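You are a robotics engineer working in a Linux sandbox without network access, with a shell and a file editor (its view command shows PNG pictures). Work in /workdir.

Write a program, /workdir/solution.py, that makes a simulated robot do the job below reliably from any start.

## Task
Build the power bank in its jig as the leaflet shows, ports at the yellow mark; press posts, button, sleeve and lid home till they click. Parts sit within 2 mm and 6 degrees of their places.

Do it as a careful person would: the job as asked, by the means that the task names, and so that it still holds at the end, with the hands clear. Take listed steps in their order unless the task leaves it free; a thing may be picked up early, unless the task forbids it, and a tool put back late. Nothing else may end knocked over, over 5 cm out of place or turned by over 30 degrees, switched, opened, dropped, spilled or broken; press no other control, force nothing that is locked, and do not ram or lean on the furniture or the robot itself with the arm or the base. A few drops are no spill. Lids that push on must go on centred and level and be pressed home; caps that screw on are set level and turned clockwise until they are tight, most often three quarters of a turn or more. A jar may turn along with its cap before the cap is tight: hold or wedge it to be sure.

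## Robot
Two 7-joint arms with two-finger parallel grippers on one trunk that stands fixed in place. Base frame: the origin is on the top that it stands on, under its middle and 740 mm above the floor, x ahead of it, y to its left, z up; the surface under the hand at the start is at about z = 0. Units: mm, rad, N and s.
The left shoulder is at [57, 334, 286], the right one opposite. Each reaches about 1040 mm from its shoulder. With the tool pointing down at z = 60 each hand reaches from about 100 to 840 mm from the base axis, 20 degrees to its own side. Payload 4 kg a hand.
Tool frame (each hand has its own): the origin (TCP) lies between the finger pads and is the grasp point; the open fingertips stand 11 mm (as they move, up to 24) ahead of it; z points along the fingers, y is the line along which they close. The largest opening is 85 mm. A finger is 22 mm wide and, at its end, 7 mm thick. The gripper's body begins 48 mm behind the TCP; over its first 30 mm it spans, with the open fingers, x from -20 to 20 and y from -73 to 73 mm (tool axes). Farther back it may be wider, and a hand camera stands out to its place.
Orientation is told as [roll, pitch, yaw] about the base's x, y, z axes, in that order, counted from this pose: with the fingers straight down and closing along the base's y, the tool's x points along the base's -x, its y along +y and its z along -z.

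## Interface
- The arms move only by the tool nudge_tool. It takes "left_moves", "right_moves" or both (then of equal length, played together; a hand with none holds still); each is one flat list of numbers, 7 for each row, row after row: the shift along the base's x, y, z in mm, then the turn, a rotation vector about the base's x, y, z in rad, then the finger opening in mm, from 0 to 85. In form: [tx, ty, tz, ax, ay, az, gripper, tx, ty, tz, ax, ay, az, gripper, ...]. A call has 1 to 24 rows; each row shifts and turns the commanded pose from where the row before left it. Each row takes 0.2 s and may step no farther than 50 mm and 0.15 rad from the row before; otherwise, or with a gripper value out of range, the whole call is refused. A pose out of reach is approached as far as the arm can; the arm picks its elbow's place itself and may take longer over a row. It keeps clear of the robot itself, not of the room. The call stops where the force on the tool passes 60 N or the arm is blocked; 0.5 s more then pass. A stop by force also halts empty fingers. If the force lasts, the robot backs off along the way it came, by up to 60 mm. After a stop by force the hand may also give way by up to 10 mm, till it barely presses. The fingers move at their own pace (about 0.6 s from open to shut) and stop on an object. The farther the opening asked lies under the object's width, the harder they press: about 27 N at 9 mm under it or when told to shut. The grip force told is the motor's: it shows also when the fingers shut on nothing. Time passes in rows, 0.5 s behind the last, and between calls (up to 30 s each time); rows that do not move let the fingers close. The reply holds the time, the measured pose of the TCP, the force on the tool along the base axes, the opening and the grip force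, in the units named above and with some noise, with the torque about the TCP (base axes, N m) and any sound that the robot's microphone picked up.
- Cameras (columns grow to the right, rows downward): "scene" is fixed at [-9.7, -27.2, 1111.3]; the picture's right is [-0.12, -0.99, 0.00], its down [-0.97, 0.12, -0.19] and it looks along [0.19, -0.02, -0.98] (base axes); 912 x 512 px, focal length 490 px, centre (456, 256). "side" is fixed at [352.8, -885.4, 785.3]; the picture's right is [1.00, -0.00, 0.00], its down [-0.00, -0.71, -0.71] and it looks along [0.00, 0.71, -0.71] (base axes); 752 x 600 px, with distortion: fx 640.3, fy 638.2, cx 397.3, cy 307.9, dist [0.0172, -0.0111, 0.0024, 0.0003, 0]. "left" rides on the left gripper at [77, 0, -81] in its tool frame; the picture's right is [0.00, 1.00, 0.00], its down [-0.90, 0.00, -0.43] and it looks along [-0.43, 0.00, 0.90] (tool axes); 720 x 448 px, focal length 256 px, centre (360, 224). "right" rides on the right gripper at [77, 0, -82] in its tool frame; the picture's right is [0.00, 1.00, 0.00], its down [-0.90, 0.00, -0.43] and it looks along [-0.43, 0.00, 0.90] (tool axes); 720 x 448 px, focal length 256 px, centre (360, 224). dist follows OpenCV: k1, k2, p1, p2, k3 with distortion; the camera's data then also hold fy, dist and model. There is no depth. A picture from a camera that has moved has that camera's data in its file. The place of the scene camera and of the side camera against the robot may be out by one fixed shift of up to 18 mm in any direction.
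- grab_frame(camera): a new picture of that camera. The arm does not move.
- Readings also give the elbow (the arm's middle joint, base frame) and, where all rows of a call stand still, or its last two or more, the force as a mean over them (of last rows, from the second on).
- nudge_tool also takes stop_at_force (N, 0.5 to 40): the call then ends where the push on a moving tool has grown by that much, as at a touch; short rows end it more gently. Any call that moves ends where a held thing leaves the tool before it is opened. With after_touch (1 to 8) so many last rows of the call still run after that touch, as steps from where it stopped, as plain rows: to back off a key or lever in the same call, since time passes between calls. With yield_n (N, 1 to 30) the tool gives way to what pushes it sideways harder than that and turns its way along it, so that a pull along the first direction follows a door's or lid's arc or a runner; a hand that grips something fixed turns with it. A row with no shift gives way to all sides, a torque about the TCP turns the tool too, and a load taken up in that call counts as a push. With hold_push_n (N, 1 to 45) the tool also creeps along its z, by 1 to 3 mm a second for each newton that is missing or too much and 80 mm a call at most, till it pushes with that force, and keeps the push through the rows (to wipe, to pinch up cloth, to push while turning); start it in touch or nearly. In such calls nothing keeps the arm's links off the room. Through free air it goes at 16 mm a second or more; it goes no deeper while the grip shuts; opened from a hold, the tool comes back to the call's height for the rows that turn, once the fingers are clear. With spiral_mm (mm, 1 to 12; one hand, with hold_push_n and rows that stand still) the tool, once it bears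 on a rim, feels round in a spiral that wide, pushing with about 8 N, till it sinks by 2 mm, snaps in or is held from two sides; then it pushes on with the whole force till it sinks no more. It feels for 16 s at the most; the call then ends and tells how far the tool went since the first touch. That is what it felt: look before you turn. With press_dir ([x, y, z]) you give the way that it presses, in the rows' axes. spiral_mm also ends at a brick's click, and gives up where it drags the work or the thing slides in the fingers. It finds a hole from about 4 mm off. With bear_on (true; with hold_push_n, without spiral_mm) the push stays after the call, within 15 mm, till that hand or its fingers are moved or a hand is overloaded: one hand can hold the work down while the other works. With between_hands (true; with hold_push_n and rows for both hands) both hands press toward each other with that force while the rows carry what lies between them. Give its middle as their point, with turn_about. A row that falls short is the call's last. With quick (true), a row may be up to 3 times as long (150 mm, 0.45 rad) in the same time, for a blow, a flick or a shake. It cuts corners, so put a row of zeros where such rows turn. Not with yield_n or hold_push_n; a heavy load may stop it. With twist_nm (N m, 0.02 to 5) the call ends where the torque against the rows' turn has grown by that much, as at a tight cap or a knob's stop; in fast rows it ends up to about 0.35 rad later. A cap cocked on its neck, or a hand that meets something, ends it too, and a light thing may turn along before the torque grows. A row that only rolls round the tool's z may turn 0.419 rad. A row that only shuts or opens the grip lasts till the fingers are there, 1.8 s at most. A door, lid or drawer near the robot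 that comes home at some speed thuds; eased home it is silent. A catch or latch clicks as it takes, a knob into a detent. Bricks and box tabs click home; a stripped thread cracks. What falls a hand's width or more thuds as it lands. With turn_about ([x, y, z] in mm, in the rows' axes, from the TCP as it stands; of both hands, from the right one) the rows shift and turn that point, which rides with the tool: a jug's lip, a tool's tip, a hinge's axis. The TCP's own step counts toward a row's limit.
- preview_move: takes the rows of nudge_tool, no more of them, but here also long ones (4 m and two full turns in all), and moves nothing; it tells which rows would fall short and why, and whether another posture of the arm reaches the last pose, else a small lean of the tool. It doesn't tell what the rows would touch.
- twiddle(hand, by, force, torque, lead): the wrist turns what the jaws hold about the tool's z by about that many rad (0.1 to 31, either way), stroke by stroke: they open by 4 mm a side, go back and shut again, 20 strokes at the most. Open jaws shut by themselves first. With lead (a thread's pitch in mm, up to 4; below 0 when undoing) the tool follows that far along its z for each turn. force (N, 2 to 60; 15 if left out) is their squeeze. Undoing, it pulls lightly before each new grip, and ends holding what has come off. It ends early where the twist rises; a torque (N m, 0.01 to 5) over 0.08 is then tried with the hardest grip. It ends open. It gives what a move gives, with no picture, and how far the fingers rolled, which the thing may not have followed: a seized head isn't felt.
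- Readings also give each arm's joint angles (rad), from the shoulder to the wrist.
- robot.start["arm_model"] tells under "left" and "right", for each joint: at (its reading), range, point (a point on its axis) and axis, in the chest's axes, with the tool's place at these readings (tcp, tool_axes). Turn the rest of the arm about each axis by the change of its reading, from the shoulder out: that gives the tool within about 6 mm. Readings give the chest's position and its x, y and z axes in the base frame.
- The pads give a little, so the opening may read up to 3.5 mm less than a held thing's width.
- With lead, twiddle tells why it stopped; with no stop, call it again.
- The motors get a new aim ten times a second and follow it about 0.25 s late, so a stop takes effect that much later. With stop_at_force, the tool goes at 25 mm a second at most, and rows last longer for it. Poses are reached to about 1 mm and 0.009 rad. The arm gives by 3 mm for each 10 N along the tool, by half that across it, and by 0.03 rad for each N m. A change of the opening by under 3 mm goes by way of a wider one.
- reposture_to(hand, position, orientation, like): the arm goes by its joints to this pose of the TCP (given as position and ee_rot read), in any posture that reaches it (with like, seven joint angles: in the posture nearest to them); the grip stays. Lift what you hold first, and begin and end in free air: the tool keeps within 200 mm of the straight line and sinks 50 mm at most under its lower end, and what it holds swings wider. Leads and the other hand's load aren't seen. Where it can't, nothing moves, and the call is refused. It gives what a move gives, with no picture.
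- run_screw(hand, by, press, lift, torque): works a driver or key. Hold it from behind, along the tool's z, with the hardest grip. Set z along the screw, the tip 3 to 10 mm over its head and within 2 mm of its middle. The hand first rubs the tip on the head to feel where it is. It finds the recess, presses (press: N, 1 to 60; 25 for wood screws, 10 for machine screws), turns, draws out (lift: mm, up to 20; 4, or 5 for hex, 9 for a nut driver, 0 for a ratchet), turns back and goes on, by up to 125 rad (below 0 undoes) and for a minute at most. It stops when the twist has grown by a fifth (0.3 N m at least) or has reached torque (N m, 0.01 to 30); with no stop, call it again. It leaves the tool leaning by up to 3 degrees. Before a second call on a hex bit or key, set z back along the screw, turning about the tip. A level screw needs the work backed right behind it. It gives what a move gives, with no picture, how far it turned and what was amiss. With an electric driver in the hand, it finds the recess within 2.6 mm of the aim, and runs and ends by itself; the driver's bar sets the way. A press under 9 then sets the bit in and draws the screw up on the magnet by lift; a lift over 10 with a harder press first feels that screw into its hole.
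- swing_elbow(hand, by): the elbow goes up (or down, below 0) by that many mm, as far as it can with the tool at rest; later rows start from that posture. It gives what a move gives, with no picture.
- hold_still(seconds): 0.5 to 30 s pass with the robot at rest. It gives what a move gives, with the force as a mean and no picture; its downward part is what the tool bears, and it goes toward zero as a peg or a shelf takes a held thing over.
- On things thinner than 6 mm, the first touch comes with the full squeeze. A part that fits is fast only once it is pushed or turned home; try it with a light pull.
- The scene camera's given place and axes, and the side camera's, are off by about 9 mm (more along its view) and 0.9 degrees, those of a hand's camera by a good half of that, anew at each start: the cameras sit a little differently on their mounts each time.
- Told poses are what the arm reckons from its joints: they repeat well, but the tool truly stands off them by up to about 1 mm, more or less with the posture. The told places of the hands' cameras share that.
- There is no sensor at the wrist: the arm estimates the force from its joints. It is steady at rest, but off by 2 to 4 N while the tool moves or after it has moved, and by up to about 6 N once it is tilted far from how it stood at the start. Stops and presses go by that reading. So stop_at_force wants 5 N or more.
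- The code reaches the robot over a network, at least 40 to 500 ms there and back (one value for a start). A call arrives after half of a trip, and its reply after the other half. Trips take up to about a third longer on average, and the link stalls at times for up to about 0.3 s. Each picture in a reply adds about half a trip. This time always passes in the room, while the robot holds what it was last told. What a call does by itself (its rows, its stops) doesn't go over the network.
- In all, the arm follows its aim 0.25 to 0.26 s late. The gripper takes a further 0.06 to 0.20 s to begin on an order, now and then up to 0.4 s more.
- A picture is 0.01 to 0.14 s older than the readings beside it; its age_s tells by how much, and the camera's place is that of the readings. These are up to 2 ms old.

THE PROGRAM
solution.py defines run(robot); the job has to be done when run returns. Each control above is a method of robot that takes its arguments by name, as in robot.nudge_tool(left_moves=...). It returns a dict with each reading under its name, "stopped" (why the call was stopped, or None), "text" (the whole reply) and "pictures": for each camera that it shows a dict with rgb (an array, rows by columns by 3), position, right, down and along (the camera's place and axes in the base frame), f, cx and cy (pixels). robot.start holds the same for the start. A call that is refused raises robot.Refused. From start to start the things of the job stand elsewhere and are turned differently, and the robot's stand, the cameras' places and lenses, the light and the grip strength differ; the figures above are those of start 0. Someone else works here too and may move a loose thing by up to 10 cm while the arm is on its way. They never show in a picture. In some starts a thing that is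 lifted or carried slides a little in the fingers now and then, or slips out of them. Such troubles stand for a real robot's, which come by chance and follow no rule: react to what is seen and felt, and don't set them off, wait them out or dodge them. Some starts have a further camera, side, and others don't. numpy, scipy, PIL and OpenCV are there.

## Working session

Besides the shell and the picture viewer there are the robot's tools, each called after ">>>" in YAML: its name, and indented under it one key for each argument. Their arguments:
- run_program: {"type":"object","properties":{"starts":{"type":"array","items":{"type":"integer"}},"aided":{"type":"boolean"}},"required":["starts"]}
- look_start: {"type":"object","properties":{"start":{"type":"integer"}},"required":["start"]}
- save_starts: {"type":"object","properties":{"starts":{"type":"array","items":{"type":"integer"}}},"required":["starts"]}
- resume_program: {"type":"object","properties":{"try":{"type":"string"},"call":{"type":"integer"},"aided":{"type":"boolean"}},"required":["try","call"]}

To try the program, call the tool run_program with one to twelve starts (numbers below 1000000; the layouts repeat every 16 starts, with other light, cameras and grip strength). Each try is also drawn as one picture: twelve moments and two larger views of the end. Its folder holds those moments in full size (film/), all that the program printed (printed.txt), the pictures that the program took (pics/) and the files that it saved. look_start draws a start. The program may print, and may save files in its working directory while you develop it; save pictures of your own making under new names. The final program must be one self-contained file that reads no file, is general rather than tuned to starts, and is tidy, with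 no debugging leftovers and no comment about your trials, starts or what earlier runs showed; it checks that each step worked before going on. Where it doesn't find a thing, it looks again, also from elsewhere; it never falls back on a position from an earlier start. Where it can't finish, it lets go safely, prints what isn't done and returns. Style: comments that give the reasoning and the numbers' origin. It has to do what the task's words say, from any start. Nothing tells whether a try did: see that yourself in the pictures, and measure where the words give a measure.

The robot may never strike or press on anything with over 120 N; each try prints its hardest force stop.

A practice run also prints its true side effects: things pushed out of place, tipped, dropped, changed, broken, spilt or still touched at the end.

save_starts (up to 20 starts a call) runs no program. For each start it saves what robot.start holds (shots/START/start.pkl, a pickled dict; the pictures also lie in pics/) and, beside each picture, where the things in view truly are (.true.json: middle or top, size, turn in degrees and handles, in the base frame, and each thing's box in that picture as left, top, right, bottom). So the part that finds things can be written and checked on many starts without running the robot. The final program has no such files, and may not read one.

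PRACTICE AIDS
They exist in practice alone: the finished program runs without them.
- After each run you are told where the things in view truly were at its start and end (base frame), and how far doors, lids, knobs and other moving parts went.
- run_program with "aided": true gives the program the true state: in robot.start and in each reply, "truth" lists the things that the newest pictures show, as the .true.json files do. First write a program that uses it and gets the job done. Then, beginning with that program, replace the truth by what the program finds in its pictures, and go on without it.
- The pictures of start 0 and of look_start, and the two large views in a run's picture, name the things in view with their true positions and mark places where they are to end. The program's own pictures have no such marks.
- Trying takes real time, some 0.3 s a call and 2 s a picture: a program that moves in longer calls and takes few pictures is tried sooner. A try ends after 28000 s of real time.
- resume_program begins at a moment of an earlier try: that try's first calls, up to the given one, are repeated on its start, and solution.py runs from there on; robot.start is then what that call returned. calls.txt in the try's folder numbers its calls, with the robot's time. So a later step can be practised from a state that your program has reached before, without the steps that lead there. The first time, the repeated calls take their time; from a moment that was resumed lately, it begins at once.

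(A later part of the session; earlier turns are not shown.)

```bash
cd /workdir; cat src/10*.py src/20*.py src/30*.py src/40*.py
```

```text
import copy
import itertools
from collections import Counter, namedtuple
from functools import lru_cache

import cv2
import numpy as np
from scipy import fft, ndimage
from scipy.optimize import least_squares, linprog
from scipy.spatial.transform import Rotation

# ---------------------------------------------------------------------------
# Geometry. A pose is a 4 x 4 matrix; lengths are in mm, angles in rad.
# ---------------------------------------------------------------------------

PI = np.pi
X, Y, Z = np.eye(3)


def unit(v):
    v = np.asarray(v, float)
    return v / np.maximum(np.linalg.norm(v, axis=-1, keepdims=True), 1e-9)


def length(v):
    return np.linalg.norm(v, axis=-1)


def pose(place=(0, 0, 0), axes=np.eye(3)):
    result = np.eye(4)
    result[:3, :3], result[:3, 3] = axes, place
    return result


def shift(x=0.0, y=0.0, z=0.0):
    return pose((x, y, z))


def turn(vector):
    return pose(axes=cv2.Rodrigues(np.array(vector, float))[0])


def turn_of(frame):
    return Rotation.from_matrix(frame[:3, :3]).as_rotvec()


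def turn_about(point, vector):
    return pose(point) @ turn(vector) @ pose(-np.asarray(point))


def inverse(frame):
    return pose(-frame[:3, :3].T @ frame[:3, 3], frame[:3, :3].T)


def apply(frame, points):
    return np.asarray(points, float) @ frame[:3, :3].T + frame[:3, 3]


def swing(a, b):
    """The shortest turn, as a rotation vector, that takes direction a to b."""
    normal = np.cross(a, b)
    return unit(normal) * np.arctan2(length(normal), np.dot(a, b))


def yaw_of(frame):
    return np.arctan2(frame[1, 0], frame[0, 0])


def tilt_of(frame):
    return np.arccos(np.clip(frame[2, 2], -1, 1))


CORNERS = np.array(list(itertools.product((-1.0, 1.0), repeat=3)))


class Boxes:
    """A set of oriented boxes: what hides an edge, and what a hand must miss."""

    def __init__(self, frames=(), halves=()):
        self.frames = np.reshape(frames, (-1, 4, 4))
        self.halves = np.reshape(halves, (-1, 3))

    def __add__(self, other):
        return Boxes(np.concatenate([self.frames, other.frames]),
                     np.concatenate([self.halves, other.halves]))

    def at(self, frame):
        return Boxes(frame @ self.frames, self.halves)

    def grown(self, margin):
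        return Boxes(self.frames, np.maximum(self.halves + margin, 0.01))

    def corners(self):
        offsets = (CORNERS * self.halves[:, None]) @ self.frames[:, :3, :3].transpose(0, 2, 1)
        return offsets + self.frames[:, None, :3, 3]

    def bounds(self):
        corners = self.corners().reshape(-1, 3)
        return np.array([corners.min(axis=0), corners.max(axis=0)])

    def local(self, points):
        return (np.reshape(points, (1, -1, 3)) - self.frames[:, None, :3, 3]) @ self.frames[:, :3, :3]

    def gaps(self, points):
        """Signed distance of every point (columns) from every box (rows)."""
        beyond = np.abs(self.local(points)) - self.halves[:, None]
        return length(np.maximum(beyond, 0)) + np.minimum(beyond.max(axis=-1), 0)

    def heights(self, points):
        """The top of the highest of these level boxes over or under each point."""
        over = (np.abs(self.local(points)) < self.halves[:, None])[..., :2].all(axis=-1)
        return (over * (self.frames[:, 2, 3] + self.halves[:, 2])[:, None]).max(axis=0)

    def near(self, points, radius):
        keep = self.gaps(points).min(axis=1) < radius
        return Boxes(self.frames[keep], self.halves[keep])

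    def clearance(self, other):
        """The least gap between two sets of boxes, by separating axes; below 0 they overlap."""
        mine, theirs = np.broadcast_arrays(self.frames[:, None], other.frames[None])
        a, b = mine[..., :3, :3].swapaxes(-1, -2), theirs[..., :3, :3].swapaxes(-1, -2)
        crossed = np.cross(a[:, :, :, None], b[:, :, None]).reshape(*a.shape[:2], 9, 3) + 1e-6 * X
        axes = np.concatenate([a, b, unit(crossed)], axis=2)
        apart = np.abs(axes @ (mine - theirs)[..., :3, 3:])
        reach = (np.abs(axes @ mine[..., :3, :3]) @ self.halves[:, None, :, None]
                 + np.abs(axes @ theirs[..., :3, :3]) @ other.halves[None, :, :, None])
        return (apart - reach).max(axis=2).min(initial=1e3)

    def hide(self, eye, points):
        """Which points have a box between them and the eye (slab test)."""
        start = self.local(eye)
        ray = self.local(points) - start
        ray[np.abs(ray) < 1e-9] = 1e-9
        a, b = (-self.halves[:, None] - start) / ray, (self.halves[:, None] - start) / ray
        enter, leave = np.minimum(a, b).max(axis=-1), np.maximum(a, b).min(axis=-1)
        return ((enter < leave) & (enter < 1) & (leave > 0)).any(axis=0)


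def extents(*spans):
    """Each extent is given as a (low, high) pair, or as a half size."""
    return np.array([np.sort(s) if np.ndim(s) else (-s, s) for s in spans], float)


def box(x, y, z):
    spans = extents(x, y, z)
    return Boxes(pose(spans.mean(axis=1)), (spans[:, 1] - spans[:, 0]) / 2)


def union(boxes):
    return sum(boxes, Boxes())

# ---------------------------------------------------------------------------
# What the things look like. The sizes were measured in close pictures; x runs
# along the bank, with the ports at -x, and z = 0 is the underside.
# ---------------------------------------------------------------------------

ANY, DARK, WHITE, YELLOW, BLUE, RED, ORANGE, GREEN, BRASS = range(9)
# A colour is a stretch from pale to full in the plane of log(red / green) and
# log(blue / green), with a tolerance, and a range of brightness (table = 105).
COLOURS = np.array([
    (0, 0, 0, 0.01, 9, -99, 999),
    (0, 0, -0.05, -0.05, 0.17, -99, 105),
    (0, 0, 0.03, -0.06, 0.15, 105, 999),
    (0.1, -0.5, 0.17, -1.1, 0.15, 110, 999),
    (-0.1, 0.28, -0.4, 0.55, 0.15, -99, 999),
    (0.45, -0.04, 1.25, -0.12, 0.17, -99, 999),
    (0.42, -0.38, 0.7, -0.9, 0.15, -99, 999),
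    (-0.2, -0.32, -0.7, -0.6, 0.15, -99, 999),
    (0.15, -0.52, 0.28, -1.2, 0.15, -99, 999)], np.float32)


class Shape:
    """Solid boxes, and points along the outlines of the faces.

    Each row of `marks` holds a point, the way out of its face, the face's
    normal, the length of outline that it stands for and the face's colour.
    The flank of a rod has no normal: there the point lies on the axis, and
    the way out is as long as the radius.
    """

    def __init__(self, marks=(), blocks=Boxes(), rods=Boxes()):
        self.marks, self.blocks, self.rods = np.reshape(marks, (-1, 11)), blocks, rods
        self.solids = blocks + rods
        # Only what surely lies inside the shape is taken to hide an edge.
        self.hiders = (blocks + Boxes(rods.frames, rods.halves * (0.7, 0.7, 1))).grown(-0.15)

    def __add__(self, other):
        return Shape(np.concatenate([self.marks, other.marks]), self.blocks + other.blocks, self.rods + other.rods)

    @property
    def middle(self):
        return self.solids.bounds().mean(axis=0)

    def at(self, frame):
        marks = self.marks.copy()
        marks[:, :9] = (marks[:, :9].reshape(-1, 3) @ frame[:3, :3].T).reshape(-1, 9)
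        marks[:, :3] += frame[:3, 3]
        return Shape(marks, self.blocks.at(frame), self.rods.at(frame))

    def outline(self, eye):
        """Points, tangents, ways out and colours of the faces turned to the eye."""
        point, out, normal, span, colour = np.split(self.marks.copy(), (3, 6, 9, 10), axis=1)
        flank = length(normal) < 0.5
        axis, radius, sight = unit(out[flank]), length(out[flank])[:, None], eye - point[flank]
        sight -= axis * (sight * axis).sum(axis=1, keepdims=True)
        sine = np.minimum(radius / (length(sight)[:, None] + 1e-6), 1)
        normal[flank], out[flank] = unit(sight), np.cross(axis, unit(sight))
        point[flank] += radius * (out[flank] * np.sqrt(1 - sine ** 2) + normal[flank] * sine)
        facing = (unit(eye - point) * normal).sum(axis=1) > 0.12
        tangent = np.cross(normal, out) * span
        return point[facing], tangent[facing], out[facing], colour[facing, 0].astype(int)


def marked(points, out, normal, span, colour):
    columns = [np.broadcast_to(v, points.shape) for v in (points, out, normal)]
    return Shape(np.column_stack(columns + [np.full((len(points), 2), (span, colour))]))


def stations(low, high):
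    """Places about 1.2 mm apart along an edge, clear of its rounded corners."""
    inset = min(2.0, (high - low) / 4)
    return np.linspace(low + inset, high - inset, max(2, int((high - low - 2 * inset) / 1.2)))


def panel(x, y, z, colour, facing=1, out=1):
    """A level rectangle; with out = -1, a window in a face of that colour."""
    spans, result = extents(x, y), Shape()
    for axis, side in itertools.product((0, 1), (0, 1)):
        along, across = np.eye(3)[[1 - axis, axis]]
        points = np.outer(stations(*spans[1 - axis]), along) + across * spans[axis, side] + Z * z
        result += marked(points, across * (2 * side - 1) * out, Z * facing, 1.2, colour)
    return result


def spokes(radius):
    angles = np.linspace(0, 2 * PI, int(2 * PI * radius / 0.8), endpoint=False)
    return np.outer(np.cos(angles), X) + np.outer(np.sin(angles), Y)


def disc(radius, z, colour, facing=1):
    return marked(spokes(radius) * radius + Z * z, spokes(radius), Z * facing, 1.2, colour)


def holes(places, radius, z, colour, facing=1):
    rim = marked(spokes(radius) * radius + Z * z, -spokes(radius), Z * facing, 1.2, colour)
    return sum((rim.at(shift(x)) for x in places), Shape())


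def block(x, y, z, colour):
    spans, result = extents(x, y, z), Shape(blocks=box(x, y, z))
    for axis, side in itertools.product(range(3), (0, 1)):
        order = np.roll(range(3), 2 - axis)
        face = panel(*spans[order[:2]], spans[axis, side], colour, facing=2 * side - 1)
        result += face.at(pose(axes=np.eye(3)[:, order]))
    return result


def topped(x, y, z, colour=WHITE):
    """A metal box of which only the top has a steady look."""
    return Shape(blocks=box(x, y, z)) + panel(x, y, z[1], colour)


def rod(radius, low, high, colour):
    result, around = Shape(rods=box(radius, radius, (low, high))), spokes(radius)
    for end, way in ((low, -Z), (high, Z)):
        result += marked(around * radius + Z * end, way, around, 1.2, colour)
        result += marked(np.outer(stations(low, high), Z), way * radius, 0, 1.2, colour)
    return result


def both_ends(shape):
    return shape + shape.at(turn(Z * PI))


POST_PLACES, CELL_PLACES, SWITCH_PLACE = (-73, 73), (-55, -33, -11, 11, 33, 55), 48
MAT_TOP, JIG_TOP = 8, 22

RACK = block(95, 16, (0, 14), WHITE) + holes((-75, -25, 25), 9.5, 14, WHITE) + holes((75,), 4.5, 14, WHITE)
# The jig's origin is the middle of its pocket's floor. The sides of its steel
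# stops mirror the room, so only their tops count.
JIG = (panel(103.3, 37.1, -0.6, DARK) + Shape(blocks=box(103, 37, (MAT_TOP - JIG_TOP, -0.6)))
       + both_ends(topped((84.2, 89.5), 20.5, (0, 4.3)) + topped((66.5, 83), (16, 20.5), (0, 4.3))
                   + topped((66.5, 83), (-20.5, -16), (0, 4.3)))
       + panel((-103, -92), 34.2, 0, YELLOW) + panel((-92, -45), (-34.2, -24), 0, YELLOW))


def bar(height, colour):
    """A part that is threaded on the two posts."""
    return (block(79.9, 11.95, (0, height), colour) + holes(POST_PLACES, 4.4, height, colour)
            + holes(POST_PLACES, 4.4, 0, colour, facing=-1))


def rail(colour):
    """The metal strip shows on both faces, its contact spots only on top."""
    return (bar(4.2, colour) + panel(66.2, 4.1, 4.2, colour, out=-1) + panel(66.2, 4.1, 0, colour, -1, out=-1)
            + holes(CELL_PLACES, 2.5, 4.2, ANY))


def lid_openings(z, facing):
    windows = [panel((x - w, x + w), h, z, WHITE, facing, out=-1)
               for x, w, h in ((-52, 8.3, 4.5), (-28, 8.3, 4.5), (-6, 5.5, 2.8))]
    return sum(windows, holes((SWITCH_PLACE,), 6.2, z, WHITE, facing))


SHAPES = {
    "jig": JIG,
    "rack": RACK,
    "foot": block(82.9, 14.85, (0, 6), DARK) + block(80.1, 12.05, (6, 10), DARK) + holes(POST_PLACES, 4.8, 10, DARK),
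    "post": rod(4, 1.3, 87.7, BRASS) + disc(2.7, 89, BRASS) + disc(2.7, 0, BRASS, facing=-1),
    "minus rail": rail(BLUE),
    "plus rail": rail(RED),
    "deep spacer": (bar(20, DARK) + holes(CELL_PLACES, 10.4, 20, DARK) + holes(CELL_PLACES, 9.55, 19.9, DARK)
                    + holes(CELL_PLACES, 9.55, 0, DARK, -1)),
    "cell": (rod(9, 0.6, 64.4, GREEN) + disc(8.8, 64.7, GREEN) + disc(8.8, 0.3, GREEN, facing=-1)
             + disc(6.75, 65, ANY) + disc(6.45, 0, ANY, facing=-1)
             + rod(3.4, 65, 66.8, ANY) + disc(3.4, 66.8, ANY)),
    "shallow spacer": bar(12, WHITE) + holes(CELL_PLACES, 5.3, 12, WHITE) + holes(CELL_PLACES, 10.45, 0, WHITE, -1),
    "board": (bar(1.4, GREEN) + topped((-59.3, -44.7), 3.4, (1, 12.8), ANY) + topped((-35.3, -20.7), 3.4, (1, 12.8), ANY)
              + topped((-10.5, -1.5), 1.7, (1, 12.8), ANY) + topped((44.6, 51.4), 3.4, (1, 4.5), ANY)),
    "button": rod(5, 0, 9.7, ORANGE) + disc(5, 9.8, ORANGE) + disc(5, 0, ORANGE, facing=-1),
    "sleeve": (block(83, 14.9, (0, 88), BLUE) + panel(80.9, 12.8, 88, BLUE, out=-1)
               + panel(80.9, 12.8, 0, BLUE, -1, out=-1)),
    "lid": block(80.1, 12, (0, 4.5), WHITE) + block(83, 15, (4.5, 10), WHITE) + lid_openings(10, 1) + lid_openings(0, -1),
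}



# The leaflet's steps. `x` is the part's place along the bank; `entry` and `seat`
# are the heights of its underside over the jig's floor where it first meets
# what is built, and where it is home.
Step = namedtuple("Step", "kind x entry seat")
STEPS = [Step("foot", 0, 5, 0),
         *(Step("post", x, 10, 2) for x in POST_PLACES),
         Step("minus rail", 0, 91, 10),
         Step("deep spacer", 0, 91, 14),
         *(Step("cell", x, 34, 14) for x in CELL_PLACES),
         Step("shallow spacer", 0, 91, 70),
         Step("plus rail", 0, 91, 82),
         Step("board", 0, 91, 86),
         Step("button", SWITCH_PLACE, 95, 90),
         Step("sleeve", 0, 91, 6),
         Step("lid", 0, 101, 89.5)]

# ---------------------------------------------------------------------------
# The gripper's shape, and the hand cameras
# ---------------------------------------------------------------------------

def fingertip(opening):
    """How far the fingertips stand ahead of the TCP.

    The fingers swing on 57 mm links, which gives the data sheet's 11 mm when
    open and 24 mm when shut.
    """
    return np.sqrt(57.15 ** 2 - (opening / 2 - 5.3) ** 2) - 33.0


def link_box(start, end, half_width):
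    """A link between two joints, which are given by their y and z."""
    start, end = np.r_[0, start], np.r_[0, end]
    return box(half_width, 7, length(end - start) / 2 + 6).at(pose((start + end) / 2) @ turn(swing(Z, end - start)))


def gripper_boxes(opening):
    """Fingers, links and palm in the tool frame, as the other hand's camera shows them."""
    tip, inner = fingertip(opening), opening / 2
    finger = (box(11, (inner, inner + 7.5), (tip - 40, tip))
              + box(8, (inner + 7, inner + 14), (tip - 42, tip - 14))
              + box(14, (inner + 1, inner + 30), (tip - 62, tip - 41))
              + link_box((12.7, -78), (inner + 7.4, tip - 48), 19.5)
              + link_box((60, -82), (inner + 26, tip - 59), 15))
    return finger + finger.at(turn(Z * PI)) + box(20, 30, (-140, -50)) + box(38, 43, (-140, -68))


# The camera in the tool frame, by the data sheet.
NOMINAL_MOUNT = pose((76.8, 0, -81.4), np.array([[0, 1, 0], unit([-0.9028, 0, -0.43]),
                                                 unit([-0.43, 0, 0.9028])]).T)


class Lens:
    """What is learnt about one hand camera: its mounting error and colour cast."""

    def __init__(self):
        self.error = np.eye(4)
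        self.gain = np.ones(3, np.float32)


class View:
    """One picture of a hand camera."""

    def __init__(self, picture, tool, opening, lens):
        self.rgb = np.ascontiguousarray(picture["rgb"], np.uint8)
        self.tool, self.opening, self.lens = tool, opening, lens
        self.f, self.mask = picture["f"], None
        self.carried = Boxes()  # what the hand holds, in the tool frame
        self.centre = np.array([picture["cx"], picture["cy"]]) - 0.5  # pixel centres
        # The told camera and the told tool each have a small error of their
        # own, so the mean of the two is taken.
        axes = np.array([picture["right"], picture["down"], picture["along"]]).T
        by_tool = tool @ NOMINAL_MOUNT
        gap = inverse(by_tool) @ pose(picture["position"], axes)
        self.told = by_tool @ pose(gap[:3, 3] / 2) @ turn(turn_of(gap) / 2)

    @property
    def frame(self):
        return self.told @ self.lens.error

    @property
    def eye(self):
        return self.frame[:3, 3]

    def in_hand(self):
        """The same picture with the tool frame as its world: held things stand still in it."""
        view = copy.copy(self)
        view.told, view.tool, view.carried = inverse(self.tool) @ self.told, np.eye(4), Boxes()
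        return view

    def project(self, points):
        local = apply(inverse(self.frame), points)
        return local[..., :2] / np.maximum(local[..., 2:], 1.0) * self.f + self.centre

    def shows(self, points):
        """Which points lie in the picture, and not behind the hand's own fingers."""
        if self.mask is None:
            self.mask = cv2.erode(self.free_mask(), np.ones((7, 7), np.uint8), borderValue=0)
        pixels = np.clip(self.project(points), -1, 2000)
        return sample(self.mask, pixels.reshape(-1, *pixels.shape[-2:]), cv2.INTER_NEAREST).reshape(pixels.shape[:-1]) > 0

    def free_mask(self):
        """1 where the picture shows the room, 0 on the hand's own fingers."""
        mask = np.ones(self.rgb.shape[:2], np.uint8)
        for corners in self.project(gripper_boxes(self.opening).grown(1.5).at(self.tool).corners()):
            cv2.fillConvexPoly(mask, cv2.convexHull(corners.astype(np.int32)), 0)
        return mask


def sample(image, pixels, interpolation=cv2.INTER_LINEAR):
    pixels = pixels.astype(np.float32)
    return cv2.remap(image, pixels[..., 0], pixels[..., 1], interpolation)


def balance_colours(views):
    """Make the greys grey, and give the table a set brightness."""
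    pixels = np.concatenate([view.rgb[:250:8, ::8].reshape(-1, 3) for view in views]) + 1.0
    ratios = pixels / pixels[:, 1:2]
    cast = np.median(ratios[np.abs(np.log(ratios)).max(axis=1) < 0.15], axis=0)
    views[0].lens.gain = (105 / np.median(pixels[:, 1]) / cast).astype(np.float32)


def matched_rays(views):
    """Features seen in two views each: the view numbers and the camera rays."""
    sift = cv2.SIFT_create(nfeatures=900, contrastThreshold=0.02, enable_precise_upscale=True)
    features = []
    for view in views:
        mask = cv2.erode(view.free_mask(), np.ones((25, 25), np.uint8))
        keys, descriptors = sift.detectAndCompute(cv2.cvtColor(view.rgb, cv2.COLOR_RGB2GRAY), mask)
        sharp = [n for n, key in enumerate(keys) if key.size < 7]  # big blobs are placed loosely
        rays = unit([[*(keys[n].pt - view.centre), view.f] for n in sharp])
        features.append((rays, descriptors[sharp]) if len(sharp) > 2 else None)
    numbers, rays = [], []
    for i, j in itertools.combinations(range(len(views)), 2):
        if features[i] and features[j] and length(views[i].eye - views[j].eye) > 25:
            for best, second in cv2.BFMatcher().knnMatch(features[i][1], features[j][1], k=2):
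                if best.distance < 0.7 * second.distance:
                    numbers.append((i, j))
                    rays.append((features[i][0][best.queryIdx], features[j][0][best.trainIdx]))
    return np.array(numbers), np.array(rays)


def calibrate_by_features(views):
    """Find the mounting error that makes the rays to each feature meet."""
    numbers, rays = matched_rays(views)
    told = np.array([view.told for view in views])

    def misses(error, keep):
        frames = (told @ pose(error[:3]) @ turn(error[3:]))[numbers[keep]]
        world = np.einsum("nkij,nkj->nki", frames[..., :3, :3], rays[keep])
        base = frames[:, 1, :3, 3] - frames[:, 0, :3, 3]
        spans = np.cross(base[:, None], world)
        return views[0].f * (spans[:, 0] * world[:, 1]).sum(axis=1) / length(spans.reshape(-1, 6))

    error = np.zeros(6)
    # Pixels. A mount that is 10 mm and a degree off misses by up to about 15.
    for gate, scale in ((18, 3), (4, 0.6), (1.2, 0.2)):
        keep = np.abs(misses(error, slice(None))) < gate
        error = least_squares(misses, error, args=(keep,), loss="cauchy", f_scale=scale, x_scale="jac").x
    views[0].lens.error = pose(error[:3]) @ turn(error[3:])

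# ---------------------------------------------------------------------------
# Fitting a shape to pictures
# ---------------------------------------------------------------------------

STEP = 0.5  # pixels between the samples of a profile


def colour_match(rgb, colour):
    """How well each pixel fits a colour, from 0 to 1."""
    pale_x, pale_y, full_x, full_y, tolerance, darkest, brightest = np.moveaxis(COLOURS[colour], -1, 0)
    red, green, blue = np.moveaxis(rgb, -1, 0)
    x, y = np.log((red + 12) / (green + 12)) - pale_x, np.log((blue + 12) / (green + 12)) - pale_y
    run_x, run_y = full_x - pale_x, full_y - pale_y
    along = np.clip((x * run_x + y * run_y) / (run_x ** 2 + run_y ** 2), 0, 1)
    hue = np.exp(-0.5 * ((x - along * run_x) ** 2 + (y - along * run_y) ** 2) / tolerance ** 2)
    bright = np.maximum(np.maximum(red, green), blue)
    return hue * np.clip(np.minimum(bright - darkest, brightest - bright) / 60 + 0.5, 0, 1)


class Edges:
    """A shape's outline in one view, with the picture's edges across it."""

    def __init__(self, view, shape, hiders, spacing):
        self.view = view
        point, tangent, out, colour = shape.outline(view.eye)
        pixel = view.project(point)
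        along = view.project(point + tangent) - pixel
        # Thin the points out to an even spacing in the picture.
        inside = view.shows(point)
        keep = np.flatnonzero(np.diff((length(along) * inside).cumsum() // spacing, prepend=0))
        keep = keep[~(hiders + shape.hiders + view.carried.at(view.tool)).hide(view.eye, point[keep])]
        self.point, self.pixel, self.colour = point[keep], pixel[keep], colour[keep]
        self.along = unit(along[keep])
        self.normal = self.along[:, ::-1] * (-1, 1)  # out of the face, as it is seen from the front

    def __len__(self):
        return len(self.point)

    def rates(self, pivot):
        """Pixels that each point moves outward per shift and turn of the pivot frame."""
        camera = self.view.frame
        local = apply(inverse(camera), self.point)
        push = np.column_stack([self.normal, -(self.normal * local[:, :2]).sum(axis=1) / local[:, 2]])
        push = (push * self.view.f / local[:, 2:]) @ camera[:3, :3].T @ pivot[:3, :3]
        return np.column_stack([push, np.cross(apply(inverse(pivot), self.point), push)])

    def scan(self, reach):
        """The edges within reach: how much each looks like the face's, and its offset."""
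        steps = int(reach / STEP) + 6
        offsets = np.arange(-steps, steps + 1) * STEP
        line = self.pixel[:, None] + self.normal[:, None] * offsets[:, None]
        left, middle, right = (sample(self.view.rgb, line + self.along[:, None] * side, cv2.INTER_CUBIC)
                               .astype(np.float32) for side in (-1, 0, 1))
        rgb = ndimage.gaussian_filter1d(left + middle + right, 1.1, axis=1) / 3
        slope = length(np.gradient(rgb, STEP, axis=1))
        sideways = ndimage.uniform_filter1d(length(right - left), 3, axis=1) / 2
        before, after = np.roll(slope, 1, axis=1), np.roll(slope, -1, axis=1)
        peak = (slope > before) & (slope >= after) & (np.abs(offsets) <= reach)
        where = offsets + STEP * 0.5 * (after - before) / np.maximum(2 * slope - before - after, 1e-3) * peak
        # Grain gives slopes of about 2 levels a pixel, more where it is bright.
        contrast = np.maximum(slope ** 2 - sideways ** 2, 0) / (2.5 + rgb.mean(axis=2) / 25) ** 2
        inner = colour_match(rgb * self.view.lens.gain, self.colour[:, None])
        inner = np.maximum(np.roll(inner, 2, axis=1), np.roll(inner, 4, axis=1))
        return peak * contrast / (1 + contrast) * (0.15 + 0.85 * inner), where


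def moved(pivot, change):
    return pivot @ pose(change[:3]) @ turn(change[3:]) @ inverse(pivot)


def best_change(score, rates, spread, so_far):
    """Random search for the small move that puts most points on edges."""
    random = np.random.default_rng(0)
    rows, middle = np.arange(len(score))[:, None] * score.shape[1], score.shape[1] // 2
    mean, scatter = np.zeros(6), np.eye(6)
    for _ in range(9):
        tries = mean + random.standard_normal((160, 6)) @ np.linalg.cholesky(scatter).T
        offsets = (rates * spread / STEP) @ tries.T
        blur = np.clip(0.5 * np.median(offsets.std(axis=1)), 1.2, 12)
        soft = np.minimum(ndimage.gaussian_filter1d(score, blur, axis=1) * blur * 2.5, 1)
        columns = np.clip(offsets + middle + 0.5, 0, 2 * middle).astype(int)
        merit = soft.ravel()[rows + columns].mean(axis=0) - 0.004 * ((tries + so_far / spread) ** 2).sum(axis=1)
        elite = tries[np.argsort(-merit)[:20]]
        mean, scatter = elite.mean(axis=0), 0.7 * np.cov(elite.T) + 0.3 * scatter
    return mean * spread


def nearest_edges(score, where, offsets, width):
    """For each point, the weight and offset of the best edge near it."""
    weights = score * np.exp(-0.5 * ((where - offsets[:, None]) / width) ** 2)
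    best = (np.arange(len(score)), weights.argmax(axis=1))
    return weights[best], where[best]


def polish(score, where, rates, spread, so_far, worth=150):
    """Least squares on the nearest edges. Neighbours share their errors, so all
    of them count as no more than `worth` edges that are good to a pixel."""
    change = np.zeros(len(spread))
    for width in (1.2, 1.0, 0.8, 0.6, 0.6):
        weight, offset = nearest_edges(score, where, rates @ change, width)
        weight = weight * worth / max(weight.sum(), worth)
        normal = rates.T @ (rates * weight[:, None]) + np.diag(spread ** -2.0)
        change = np.linalg.solve(normal, rates.T @ (weight * offset) - so_far / spread ** 2)
    return change


def fit(shape, frame, views, spread, hiders=Boxes(), pivot=None):
    """Move a shape from a guess onto its edges in the views.

    `spread` tells how far off the guess may be, in shifts and turns of the
    pivot frame (by default the shape's axes, at its middle). Returns the
    pose and the share of the outline that the pictures bear out.
    """
    pivot = frame @ pose(shape.middle) if pivot is None else pivot
    spread, total, share = np.array(spread, float), np.zeros(6), 0.0
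    hiders = hiders.near(pivot[:3, 3], 250)
    for searching, spacing in ((True, 5), (False, 3), (False, 3)):
        placed = shape.at(moved(pivot, total) @ frame)
        outlines = [edges for view in views if len(edges := Edges(view, placed, hiders, spacing))]
        if sum(map(len, outlines)) < 6:
            return frame, 0.0
        rates = np.concatenate([edges.rates(pivot) for edges in outlines])
        reach = np.clip(2.5 * np.percentile(length(rates * spread), 90), 3, 40) if searching else 3
        score, where = map(np.concatenate, zip(*(edges.scan(reach) for edges in outlines)))
        change = best_change(score, rates, spread, total) if searching else polish(score, where, rates, spread, total)
        total += change
        # Each axis needs its own support, or any long edge would pass for a bar.
        telling = unit(rates[:, :3]) ** 2 + 1e-3
        share = np.cbrt(np.prod(nearest_edges(score, where, rates @ change, 1.0)[0] @ telling / telling.sum(axis=0)))
    return moved(pivot, total) @ frame, share




def evidence(shape, views, hiders=Boxes()):
    """The length of outline (pixels) that the pictures bear out, less what they do not."""
    total = 0.0
    for view in views:
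        if len(edges := Edges(view, shape, hiders, 1.5)):
            total += 3 * (nearest_edges(*edges.scan(3), np.zeros(len(edges)), 0.8)[0] - 0.4).sum()
    return total


def calibrate_by_shapes(views, things):
    """Trim a camera's mount on level things of known height, and their places with it."""
    spread = np.array([(0.7, 1.0, 2.0, 0.002, 0.002, 0.002)] + [(2, 2, 0.01, 1e-4, 1e-4, 0.01)] * len(things)).ravel()
    total = np.zeros(len(spread))
    for _ in range(4):
        scans, rates = [], []
        for (number, thing), view in itertools.product(enumerate(things, 1), views):
            if len(edges := Edges(view, thing.shape.at(thing.frame), Boxes(), 10)):
                rate = np.zeros((len(edges), 1 + len(things), 6))
                rate[:, 0], rate[:, number] = -edges.rates(view.frame), edges.rates(thing.frame)
                scans.append(edges.scan(3))
                rates.append(rate.reshape(len(edges), -1))
        change = polish(*map(np.concatenate, (*zip(*scans), rates)), spread, total, worth=2000)
        total += change
        mount, *others = (moved(np.eye(4), step) for step in change.reshape(-1, 6))
        views[0].lens.error = views[0].lens.error @ mount
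        for thing, move in zip(things, others):
            thing.frame = thing.frame @ move
```

```bash
cd /workdir; cat src/45*.py src/46*.py src/47*.py src/50*.py
```

```text
# ---------------------------------------------------------------------------
# Searching the table for a shape
# ---------------------------------------------------------------------------

GRID = 2.0  # mm for each pixel of a map


class TableMap:
    """Edges and colours on level planes, blended from the views that look most steeply down."""

    def __init__(self, views, low, high):
        self.low = np.array(low, float)
        self.size = tuple(int(n) for n in (high - self.low) / GRID)
        self.layers, self.planes = [self.flatten(view) for view in views], {}

    @staticmethod
    def flatten(view):
        """The view as a camera that looks straight down would have it."""
        slopes = np.arange(-200, 201) / 200
        rays = np.dstack([*np.meshgrid(slopes, slopes), -np.ones((401, 401))])
        points = view.eye + rays * view.eye[2]
        rgb = cv2.GaussianBlur(sample(view.rgb, view.project(points)) * view.lens.gain, (0, 0), 0.7)
        dx, dy = (cv2.Sobel(rgb, -1, *order, scale=1 / 8) for order in ((1, 0), (0, 1)))
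        # An edge's direction is doubled, so that it is the same from either side.
        edges = np.dstack([(dx * dx - dy * dy).sum(axis=2), 2 * (dx * dy).sum(axis=2)])
        edges /= ((dx * dx + dy * dy).sum(axis=2) + (3 + rgb.mean(axis=2) / 20) ** 2)[..., None]
        weight = view.shows(points) * length(rays) ** -16 * (300 / view.eye[2]) ** 2
        return view.eye, np.clip(rgb, 0, 255).astype(np.uint8), np.dstack([edges, weight]).astype(np.float32)

    def plane(self, height, colour):
        if (height, colour) not in self.planes:
            total = np.zeros((*self.size[::-1], 4), np.float32)
            for eye, rgb, rest in self.layers:
                weight = rest[..., 2:]
                layer = np.dstack([rest[..., :2], colour_match(rgb.astype(np.float32), colour), weight ** 0]) * weight
                scale = (eye[2] - height) / 200 / GRID
                to_map = np.column_stack([np.eye(2) * scale, (eye[:2] - self.low) / GRID - 200 * scale])
                total += cv2.warpAffine(layer, to_map, self.size)
            self.planes[height, colour] = cv2.GaussianBlur(total[..., :3] / (total[..., 3:] + 1e-4), (0, 0), 0.8)
        return self.planes[height, colour]

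    @staticmethod
    def template(shape):
        """A shape seen from above: edges along its outline, its colour inside and not outside."""
        eye = Z * 1e5
        point, tangent, _, colour = shape.outline(eye)
        seen = ~shape.hiders.hide(eye, point)
        point, tangent, colour = point[seen], tangent[seen, :2], colour[seen]
        main, out, weight = np.bincount(colour).argmax(), unit(tangent)[:, ::-1] * (1, -1), length(tangent)
        reach = int(np.abs(point[:, :2]).max() / GRID) + 3
        kernel = np.zeros((2 * reach + 1, 2 * reach + 1, 3), np.float32)
        for channel, offset, value in ((0, 0, out[:, 0] ** 2 - out[:, 1] ** 2), (1, 0, 2 * out[:, 0] * out[:, 1]),
                                       (2, -1.5, 0.6 * (colour == main)), (2, 3, -0.3 * (colour == main))):
            column, row = np.round((point[:, :2] + out * offset) / GRID + reach).astype(int).T
            np.add.at(kernel[..., channel], (row, column), value * weight / weight.sum())
        return kernel, np.median(point[:, 2]), main

    def guesses(self, shape, rest, yaws, supports, count):
        """The likeliest poses of a shape that rests in this way at one of these heights."""
        best, poses = np.full(self.size[::-1], -1, np.float32), []
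        which = np.zeros(best.shape, int)
        for yaw in yaws:
            kernel, height, colour = self.template(shape.at(turn(Z * yaw) @ rest))
            for support in supports:
                plane = self.plane(8 * ((height + support) // 8) + 4, colour)
                plane = cv2.copyMakeBorder(plane, *[len(kernel) // 2] * 4, cv2.BORDER_CONSTANT)
                score = cv2.matchTemplate(plane, kernel, cv2.TM_CCORR)
                which[score > best] = len(poses)
                best = np.maximum(best, score)
                poses.append(shift(z=support) @ turn(Z * yaw) @ rest)
        peaks = np.argwhere(best == ndimage.maximum_filter(best, 11))
        peaks = peaks[np.argsort(-best[tuple(peaks.T)])[:count]]
        return [shift(*(self.low + GRID * peak[::-1])) @ poses[which[tuple(peak)]] for peak in peaks]



# ---------------------------------------------------------------------------
# The loose parts
# ---------------------------------------------------------------------------

ROUND = ("post", "cell", "button")
ONE_WAY = ("jig", "board", "lid")  # their two ends differ
EITHER_END_UP = ("post", "sleeve")


def nearest_views(views, point, count):
    """The closest views of a point, all of one hand: the arms disagree by up to 2 mm."""
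    showing = sorted((view for view in views if view.shows(point[None])[0]), key=lambda view: length(view.eye - point))
    return [view for view in showing if view.lens is showing[0].lens][:count]


def resting(kind, up):
    """How a part rests when its direction `up` is uppermost.

    Returns a frame in the part, at the middle of the face that it lies on with
    x along that face, and the part's size along the axes of that frame.
    """
    faces = [Z, -Z, unit(up * (1, 1, 0))] if kind in ROUND else [Z, -Z, Y, -Y, X, -X]
    top = max(faces, key=up.dot)
    along = X if top[2] or not (kind in ROUND or top[0]) else Z
    axes = np.column_stack([along, np.cross(top, along), top])
    size = length(axes.T * np.ptp(SHAPES[kind].solids.bounds(), axis=0))
    return pose(SHAPES[kind].middle - top * size[2] / 2, axes), size


class Thing:
    def __init__(self, kind, frame):
        self.kind, self.shape, self.frame = kind, SHAPES[kind], frame
        self.share = 0.0  # of its outline, that the last pictures bore out

    @property
    def solids(self):
        return self.shape.solids.at(self.frame)

    @property
    def middle(self):
        return apply(self.frame, self.shape.middle)

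    @property
    def up(self):
        """Which way is up, in the part's own axes."""
        return self.frame[2, :3]

    def refit(self, views, off, hiders=Boxes()):
        """Fit the pose to the views, from a guess that is about `off` mm wrong."""
        if self.kind not in ROUND:
            turns = (0.03, 0.015, 0.015)
        elif abs(self.up[2]) > 0.995:
            turns = (0.003, 0.003, 1e-4)  # what stands on so small an end stands straight
        else:
            turns = np.array([1, 1, 1e-3]) * 0.7 / self.shape.middle[2]
        self.frame, self.share = fit(self.shape, self.frame, views, off * np.r_[1, 1, 1, turns], hiders)
        return self

    def bed(self, ground, views, hiders):
        """Take a bar's tilt from the ground that it lies on, unless the pictures speak against it.

        From above, its roll shows only to about 5 degrees. At rest, its middle
        is as low as the ground under its underside lets it be.
        """
        if self.kind in ROUND:
            return
        rest, size = resting(self.kind, self.up)
        sole = self.frame @ rest
        grid = np.array(list(itertools.product(np.linspace(-0.5, 0.5, 81), np.linspace(-0.5, 0.5, 25), [0]))) * size
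        rise_x, rise_y, height = linprog(Z, -grid - Z, -ground.heights(apply(sole, grid)),
                                         bounds=[(-0.7, 0.7), (-0.7, 0.7), (0, None)]).x
        bedded = (shift(*sole[:2, 3], height) @ turn(Z * yaw_of(sole)) @ turn(np.arcsin([rise_y, -rise_x, 0]))
                  @ inverse(rest))
        frame, share = fit(self.shape, bedded, views, (1.5, 1.5, 0.7, 0.004, 0.004, 0.01), hiders, pivot=bedded @ rest)
        if share > self.share - 0.06:
            self.frame, self.share = frame, share

    def turned_over(self, axis=X):
        middle = self.shape.solids.frames[0, :3, 3] if self.kind in ("board", "cell") else self.shape.middle
        return Thing(self.kind, self.frame @ turn_about(middle, axis * PI))

    def choose_side(self, views, hiders):
        """Turned over or end for end, the outline is nearly the same. In doubt, the top is up."""
        axes = () if self.kind in EITHER_END_UP else (X, Y, Z) if self.kind in ONE_WAY else (X,)
        options = [self] + [self.turned_over(axis).refit(views, 1, hiders) for axis in axes]
        merits = np.array([evidence(self.shape.at(option.frame), views, hiders) for option in options])
        self.merits = merits
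        best = options[np.argmax(merits + (8 + 0.06 * np.abs(merits)) * [option.up[2] for option in options])]
        self.frame, self.share = best.frame, best.share


def candidates(table, views, kind, up, count, supports=(0, MAT_TOP)):
    """Places where a thing may lie with this side up, each fitted to the nearest views."""
    found = []
    round_trip = 0.01 if kind in ROUND and up[2] else 2 * PI if kind in ONE_WAY else PI
    for frame in table.guesses(SHAPES[kind], inverse(resting(kind, up)[0]), np.arange(0, round_trip, 0.07),
                               supports, count):
        thing = Thing(kind, frame)
        near = nearest_views(views, thing.middle, 5)
        if len(near) > 1 and thing.refit(near, 4).share > 0.15 and thing.refit(near, 2).solids.bounds()[0, 2] > -7:
            found.append(thing)
    return found


# ---------------------------------------------------------------------------
# What is where
# ---------------------------------------------------------------------------

TABLE_AREA = np.array([(-60, -680), (740, 580)])  # as far as the hands reach on the table
SURE, LIKELY = 0.52, 0.28  # shares of the outline; true fits give 0.5 to 0.9, less if partly hidden
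# The trunk's foot, bracket and mast, and the feet of the two arms.
OWN_BODY = (box(52, 52, (0, 100)) + box((-110, 78), 32, (90, 190)) + box((-160, -70), 30, (0, 1100))
            + box((12, 108), (282, 378), (0, 240)) + box((12, 108), (-378, -282), (0, 240)))
# In the jig's frame: the mat with its six rests, and the leaflet's stand with the wall behind it.
MAT = box(380, (-125, 145), (-JIG_TOP, MAT_TOP - JIG_TOP)) + union(
    box(3.5, 16, (0, 7)).at(shift(x + end, y, MAT_TOP - JIG_TOP))
    for x, y in ((-222, -23), (222, -23), (222, -89)) for end in (-52, 52))
BACKDROP = (box(215, (0, 60), (0, 320)).at(shift(0, 163, -JIG_TOP) @ turn(-X * 0.54))
            + box(900, (395, 500), (0, 1200)))
RACK_PLACES = [shift(x, 10, MAT_TOP - JIG_TOP) @ turn(Z * PI / 2) for x in (-352, 352)]
LEVEL = np.array([1, 1, 0.01, 1e-4, 1e-4, 0.01])  # the freedom of a level thing of known height


class Bench:
    def __init__(self):
        self.jig, self.racks = None, []
        self.loose = []  # things that lie about
        self.built = Shape()  # in the frame of the stack
        self.stack = np.eye(4)

    def standing(self, but=None):
        """Everything whose pose is known, as shapes in the base frame."""
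        things = [thing for thing in [self.jig] + self.racks + self.loose if thing not in (None, but)]
        return [(thing.shape, thing.frame) for thing in things] + [(self.built, self.stack)]

    def hiders(self, but=None):
        return union(shape.hiders.at(frame) for shape, frame in self.standing(but))

    def ground(self):
        return box(2000, 2000, (-100, 0)) + (MAT.at(self.jig.frame) if self.jig else Boxes())

    def supports(self):
        return self.ground() + union(thing.solids for thing in [self.jig] + self.racks)

    def obstacles(self, but=None):
        things = union(shape.solids.at(frame) for shape, frame in self.standing(but))
        return things + (OWN_BODY + (BACKDROP.at(self.jig.frame) if self.jig else Boxes())).grown(6)

    def find_jig(self, table, views):
        """Find the jig and the racks, and trim each camera on them."""
        found = [jig for jig in candidates(table, views, "jig", Z, 3) if jig.share > LIKELY]
        if not found:
            return
        best = max(found, key=lambda jig: jig.share).frame
        ways = [shift(*best[:2, 3], JIG_TOP) @ turn(Z * (yaw_of(best) + half)) for half in (0, PI)]
        near = nearest_views(views, best[:3, 3], 8)
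        self.jig = Thing("jig", max(ways, key=lambda frame: evidence(JIG.at(frame), near)))
        self.racks = [Thing("rack", self.jig.frame @ place) for place in RACK_PLACES]
        for lens in dict.fromkeys(view.lens for view in views):
            own = [view for view in views if view.lens is lens]
            for thing in [self.jig] + self.racks:
                thing.frame, _ = fit(thing.shape, thing.frame, nearest_views(own, thing.middle, 8), 3 * LEVEL)
            calibrate_by_shapes(own, [self.jig] + self.racks)
        self.stack = self.jig.frame

    def in_racks(self, views, kind):
        """Rods that may stand in the racks' holes; from above they are too small to search for."""
        places = {"post": (75,), "cell": (-75, -25, 25)}.get(kind, ())
        things = [Thing(kind, rack.frame @ shift(x)) for rack in self.racks for x in places]
        return [thing.refit(nearest_views(views, thing.middle, 5), 2, self.hiders()) for thing in things]

    def find_parts(self, table, views, wanted, least):
        """Add the wanted parts to the loose things, the surest first. Returns what is still missing."""
        wanted, found = Counter(wanted), []
        for up, needed in ((Z, SURE), (Y, SURE), (-Z, least)):
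            for kind, count in wanted.items():
                if up is Z:
                    found += [(thing, False) for thing in self.in_racks(views, kind)]
                found += [(thing, True) for thing in candidates(table, views, kind, up, count + 4)]
            for thing, in_the_open in sorted(found, key=lambda entry: -entry[0].share):
                taken = self.hiders() if in_the_open else union(other.solids for other in self.loose)
                if thing.share > needed and wanted[thing.kind] and thing.solids.clearance(taken) > -3:
                    near = nearest_views(views, thing.middle, 5)
                    thing.choose_side(near, self.hiders())
                    thing.bed(self.supports(), near, self.hiders())
                    self.loose.append(thing)
                    wanted -= Counter([thing.kind])
        return wanted
# ---------------------------------------------------------------------------
# One arm
# ---------------------------------------------------------------------------

# From robot.start["arm_model"], with some room left at the joints' limits and
# at the straight elbow and wrist.
SHOULDER, UPPER_ARM, FOREARM, HAND = np.array([60, 330, 285.7]), 420.8, 314.3, 309.5
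LOWEST_JOINTS = np.array([-2.3, -0.3, -3.0, 0.35, -2.85, 0.05, -2.85])
HIGHEST_JOINTS = np.array([2.3, 1.9, 3.0, 2.51, 2.85, 1.95, 2.85])
# The hand camera with its bracket, the plug opposite, the wrist and its collar.
WRIST_BOXES = (box((30, 97), 20, (-115, -72)) + box((-60, -30), 17, (-137, -85))
               + box(46, 46, (-HAND - 46, -140)) + box((30, 86), 50, (-215, -155)))


class Mishap(Exception):
    """A step did not go as it should; the caller looks again and tries anew."""


def hand_pose(place, yaw, pitch=0.0):
    """The hand pointing down. Its camera looks straight down at a pitch of 0.445."""
    return pose(place) @ turn(Z * yaw) @ turn(Y * (PI + pitch))


@lru_cache
def hand_boxes(opening):
    return gripper_boxes(opening) + WRIST_BOXES


def strain(joints):
    """A cost for postures near a joint's limit, where the arm follows less well."""
    room = np.minimum(joints - LOWEST_JOINTS, HIGHEST_JOINTS - joints)
    return 5 * np.maximum((0.2, 0.1, 0, 0.3, 0.3, 0.35, 0.3) - room, 0).sum() + 0.1 * abs(joints[6]) + 0.5 * joints[1]


def gap(moving, fixed):
    """The clearance between two sets of boxes, of which only the near ones count."""
    return moving.clearance(fixed.near(moving.frames[:, :3, 3], length(moving.halves).max() + 20))


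def step_between(start, goal):
    """The shift and the turn, about the base's axes, from one pose to another."""
    return np.r_[goal[:3, 3] - start[:3, 3], turn_of(goal @ inverse(start))]


def stepped(start, step):
    return pose(step[:3]) @ turn_about(start[:3, 3], step[3:]) @ start


class Arm:
    def __init__(self, robot, readings, name):
        self.robot, self.readings, self.name = robot, readings, name
        self.side = 1 if name == "left" else -1
        self.shoulder = SHOULDER * (1, self.side, 1)
        self.signs = np.array([-self.side, 1, self.side, 1, self.side, 1, self.side])
        self.parked = hand_pose((270, 600 * self.side, 250), PI)
        self.lens = Lens()
        self.aim, self.opening = self.tool, 85.0  # what the arm was last told
        self.held, self.clicked = None, False
        self.grip = self.first_grip = np.eye(4)  # the held thing's pose in the tool frame: now, and as it was taken

    def read(self, what):
        return np.array(self.readings[f"{self.name}_{what}"], float)

    @property
    def tool(self):
        axes = Rotation.from_euler("xyz", self.read("ee_rot")).as_matrix()
        return pose(self.read("position"), axes) @ turn(Y * PI)

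    @property
    def width(self):
        return float(self.read("grip_width"))

    def joints_for(self, tool):
        """The joint angles with the elbow up, or None where the pose is out of reach."""
        wrist = apply(tool, -HAND * Z) - self.shoulder
        cosine = (wrist @ wrist - UPPER_ARM ** 2 - FOREARM ** 2) / (2 * UPPER_ARM * FOREARM)
        elbow, heading = np.arccos(np.clip(cosine, -1, 1)), np.arctan2(wrist[1], wrist[0])
        lean = np.arccos(unit(wrist)[2]) - np.arctan2(FOREARM * np.sin(elbow), UPPER_ARM + FOREARM * np.cos(elbow))
        rest = turn(-Y * (lean + elbow)) @ turn(-Z * heading) @ tool
        joints = np.array([heading, lean, 0, elbow, np.arctan2(rest[1, 2], rest[0, 2]), tilt_of(rest),
                           np.arctan2(-rest[2, 1], rest[2, 0])]) * self.signs
        return joints if ((joints > LOWEST_JOINTS) & (joints < HIGHEST_JOINTS)).all() else None

    def posture(self, joints):
        """The tool's pose and the boxes of the two long links at these angles."""
        q = joints * self.signs
        upper = pose(self.shoulder) @ turn(Z * q[0]) @ turn(Y * q[1]) @ turn(Z * q[2])
        fore = upper @ shift(z=UPPER_ARM) @ turn(Y * q[3])
        wrist = fore @ shift(z=FOREARM) @ turn(Z * q[4]) @ turn(Y * q[5])
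        links = box(48, 70, (0, UPPER_ARM + 48)).at(upper) + box(44, 50, (0, FOREARM)).at(fore)
        return wrist @ turn(Z * (q[6] + PI)) @ shift(z=HAND), links

    def limb(self, tool, opening):
        """The whole arm's boxes with the hand at this pose, which must be in reach."""
        return self.posture(self.joints_for(tool))[1] + hand_boxes(opening).at(tool)

    def reaches(self, *tools):
        return all(self.joints_for(tool) is not None for tool in tools)

    def load_boxes(self):
        """The hand and what it holds, in the tool frame."""
        return hand_boxes(round(self.width)) + (self.held.shape.solids.at(self.grip) if self.held else Boxes())

    def boxes(self):
        return self.posture(self.read("joint angles"))[1] + self.load_boxes().at(self.tool)

    def look(self):
        picture = self.robot.grab_frame(camera=self.name)["pictures"][self.name]
        return View(picture, self.tool, self.width, self.lens)

    def nudge(self, steps, **options):
        """Play the steps as rows. Returns whether all of them were played."""
        rows = [float(v) for step in steps for v in (*step, self.opening)]
        reply = self.robot.nudge_tool(**{f"{self.name}_moves": rows}, **options)
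        self.readings.update(reply)
        self.clicked |= any(sound in str(reply.get("heard")) for sound in ("snap", "click"))
        for step in steps:
            self.aim = stepped(self.aim, step)
        if self.readings["stopped"] or "hold_push_n" in options:
            self.aim = self.tool
        return not self.readings["stopped"]

    def slide(self, goal, pace=30.0, **options):
        """Go straight to a pose, by `pace` mm a row. Returns whether nothing stopped it."""
        step = step_between(self.aim, goal)
        count = int(max(length(step[:3]) / pace, length(step[3:]) / 0.12)) + 1
        return all(self.nudge([step / count] * min(24, count - done), **options) for done in range(0, count, 24))

    def move(self, goal, pace=30.0):
        for _ in range(2):
            if not self.slide(goal, pace):
                break
            if length(self.tool[:3, 3] - goal[:3, 3]) < 4:
                return
            self.aim = self.tool
        raise Mishap(f"the {self.name} hand did not get there ({self.readings['stopped']})")

    def feel(self, goal, force=7.0, pace=5.0):
        """Go on until something is touched. Returns the way that was left, in mm."""
        self.slide(goal, pace, stop_at_force=force)
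        return length(self.tool[:3, 3] - goal[:3, 3])

    def settle(self, goal, points, within):
        """Bring these points (tool frame) to within so many mm of their goals, sideways.

        Every move of some size ends up to half a mm and 5 mrad off, by chance,
        while tiny moves go in jerks of 1 mm. So the hand draws back a little
        and comes again until it stands well.
        """
        self.move(goal, 15)
        for attempt in range(12):
            if length((apply(self.tool, points) - apply(goal, points))[:, :2]).max() < within + 0.02 * attempt:
                break
            away = np.array([1.5, 1.5, 0, 0.015, 0.015, 0.015]) * (-1) ** attempt + (0, 0, 3, 0, 0, 0)
            self.nudge([away, 0.25 * step_between(self.tool, goal) - away, np.zeros(6)])

    def set_opening(self, opening):
        self.opening = float(np.clip(opening, 0, 85))
        self.nudge([np.zeros(6)])

    def reposture(self, goal):
        angles = Rotation.from_matrix((goal @ turn(Y * PI))[:3, :3]).as_euler("xyz")
        try:
            self.readings.update(self.robot.reposture_to(
                hand=self.name, position=goal[:3, 3].tolist(), orientation=angles.tolist(),
                like=self.joints_for(goal).tolist()))
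        except self.robot.Refused as refusal:
            raise Mishap(f"the {self.name} arm cannot go there ({refusal})") from refusal
        self.aim = self.tool if self.readings["stopped"] else goal
        if self.readings["stopped"]:
            raise Mishap(f"the {self.name} arm was stopped ({self.readings['stopped']})")
```

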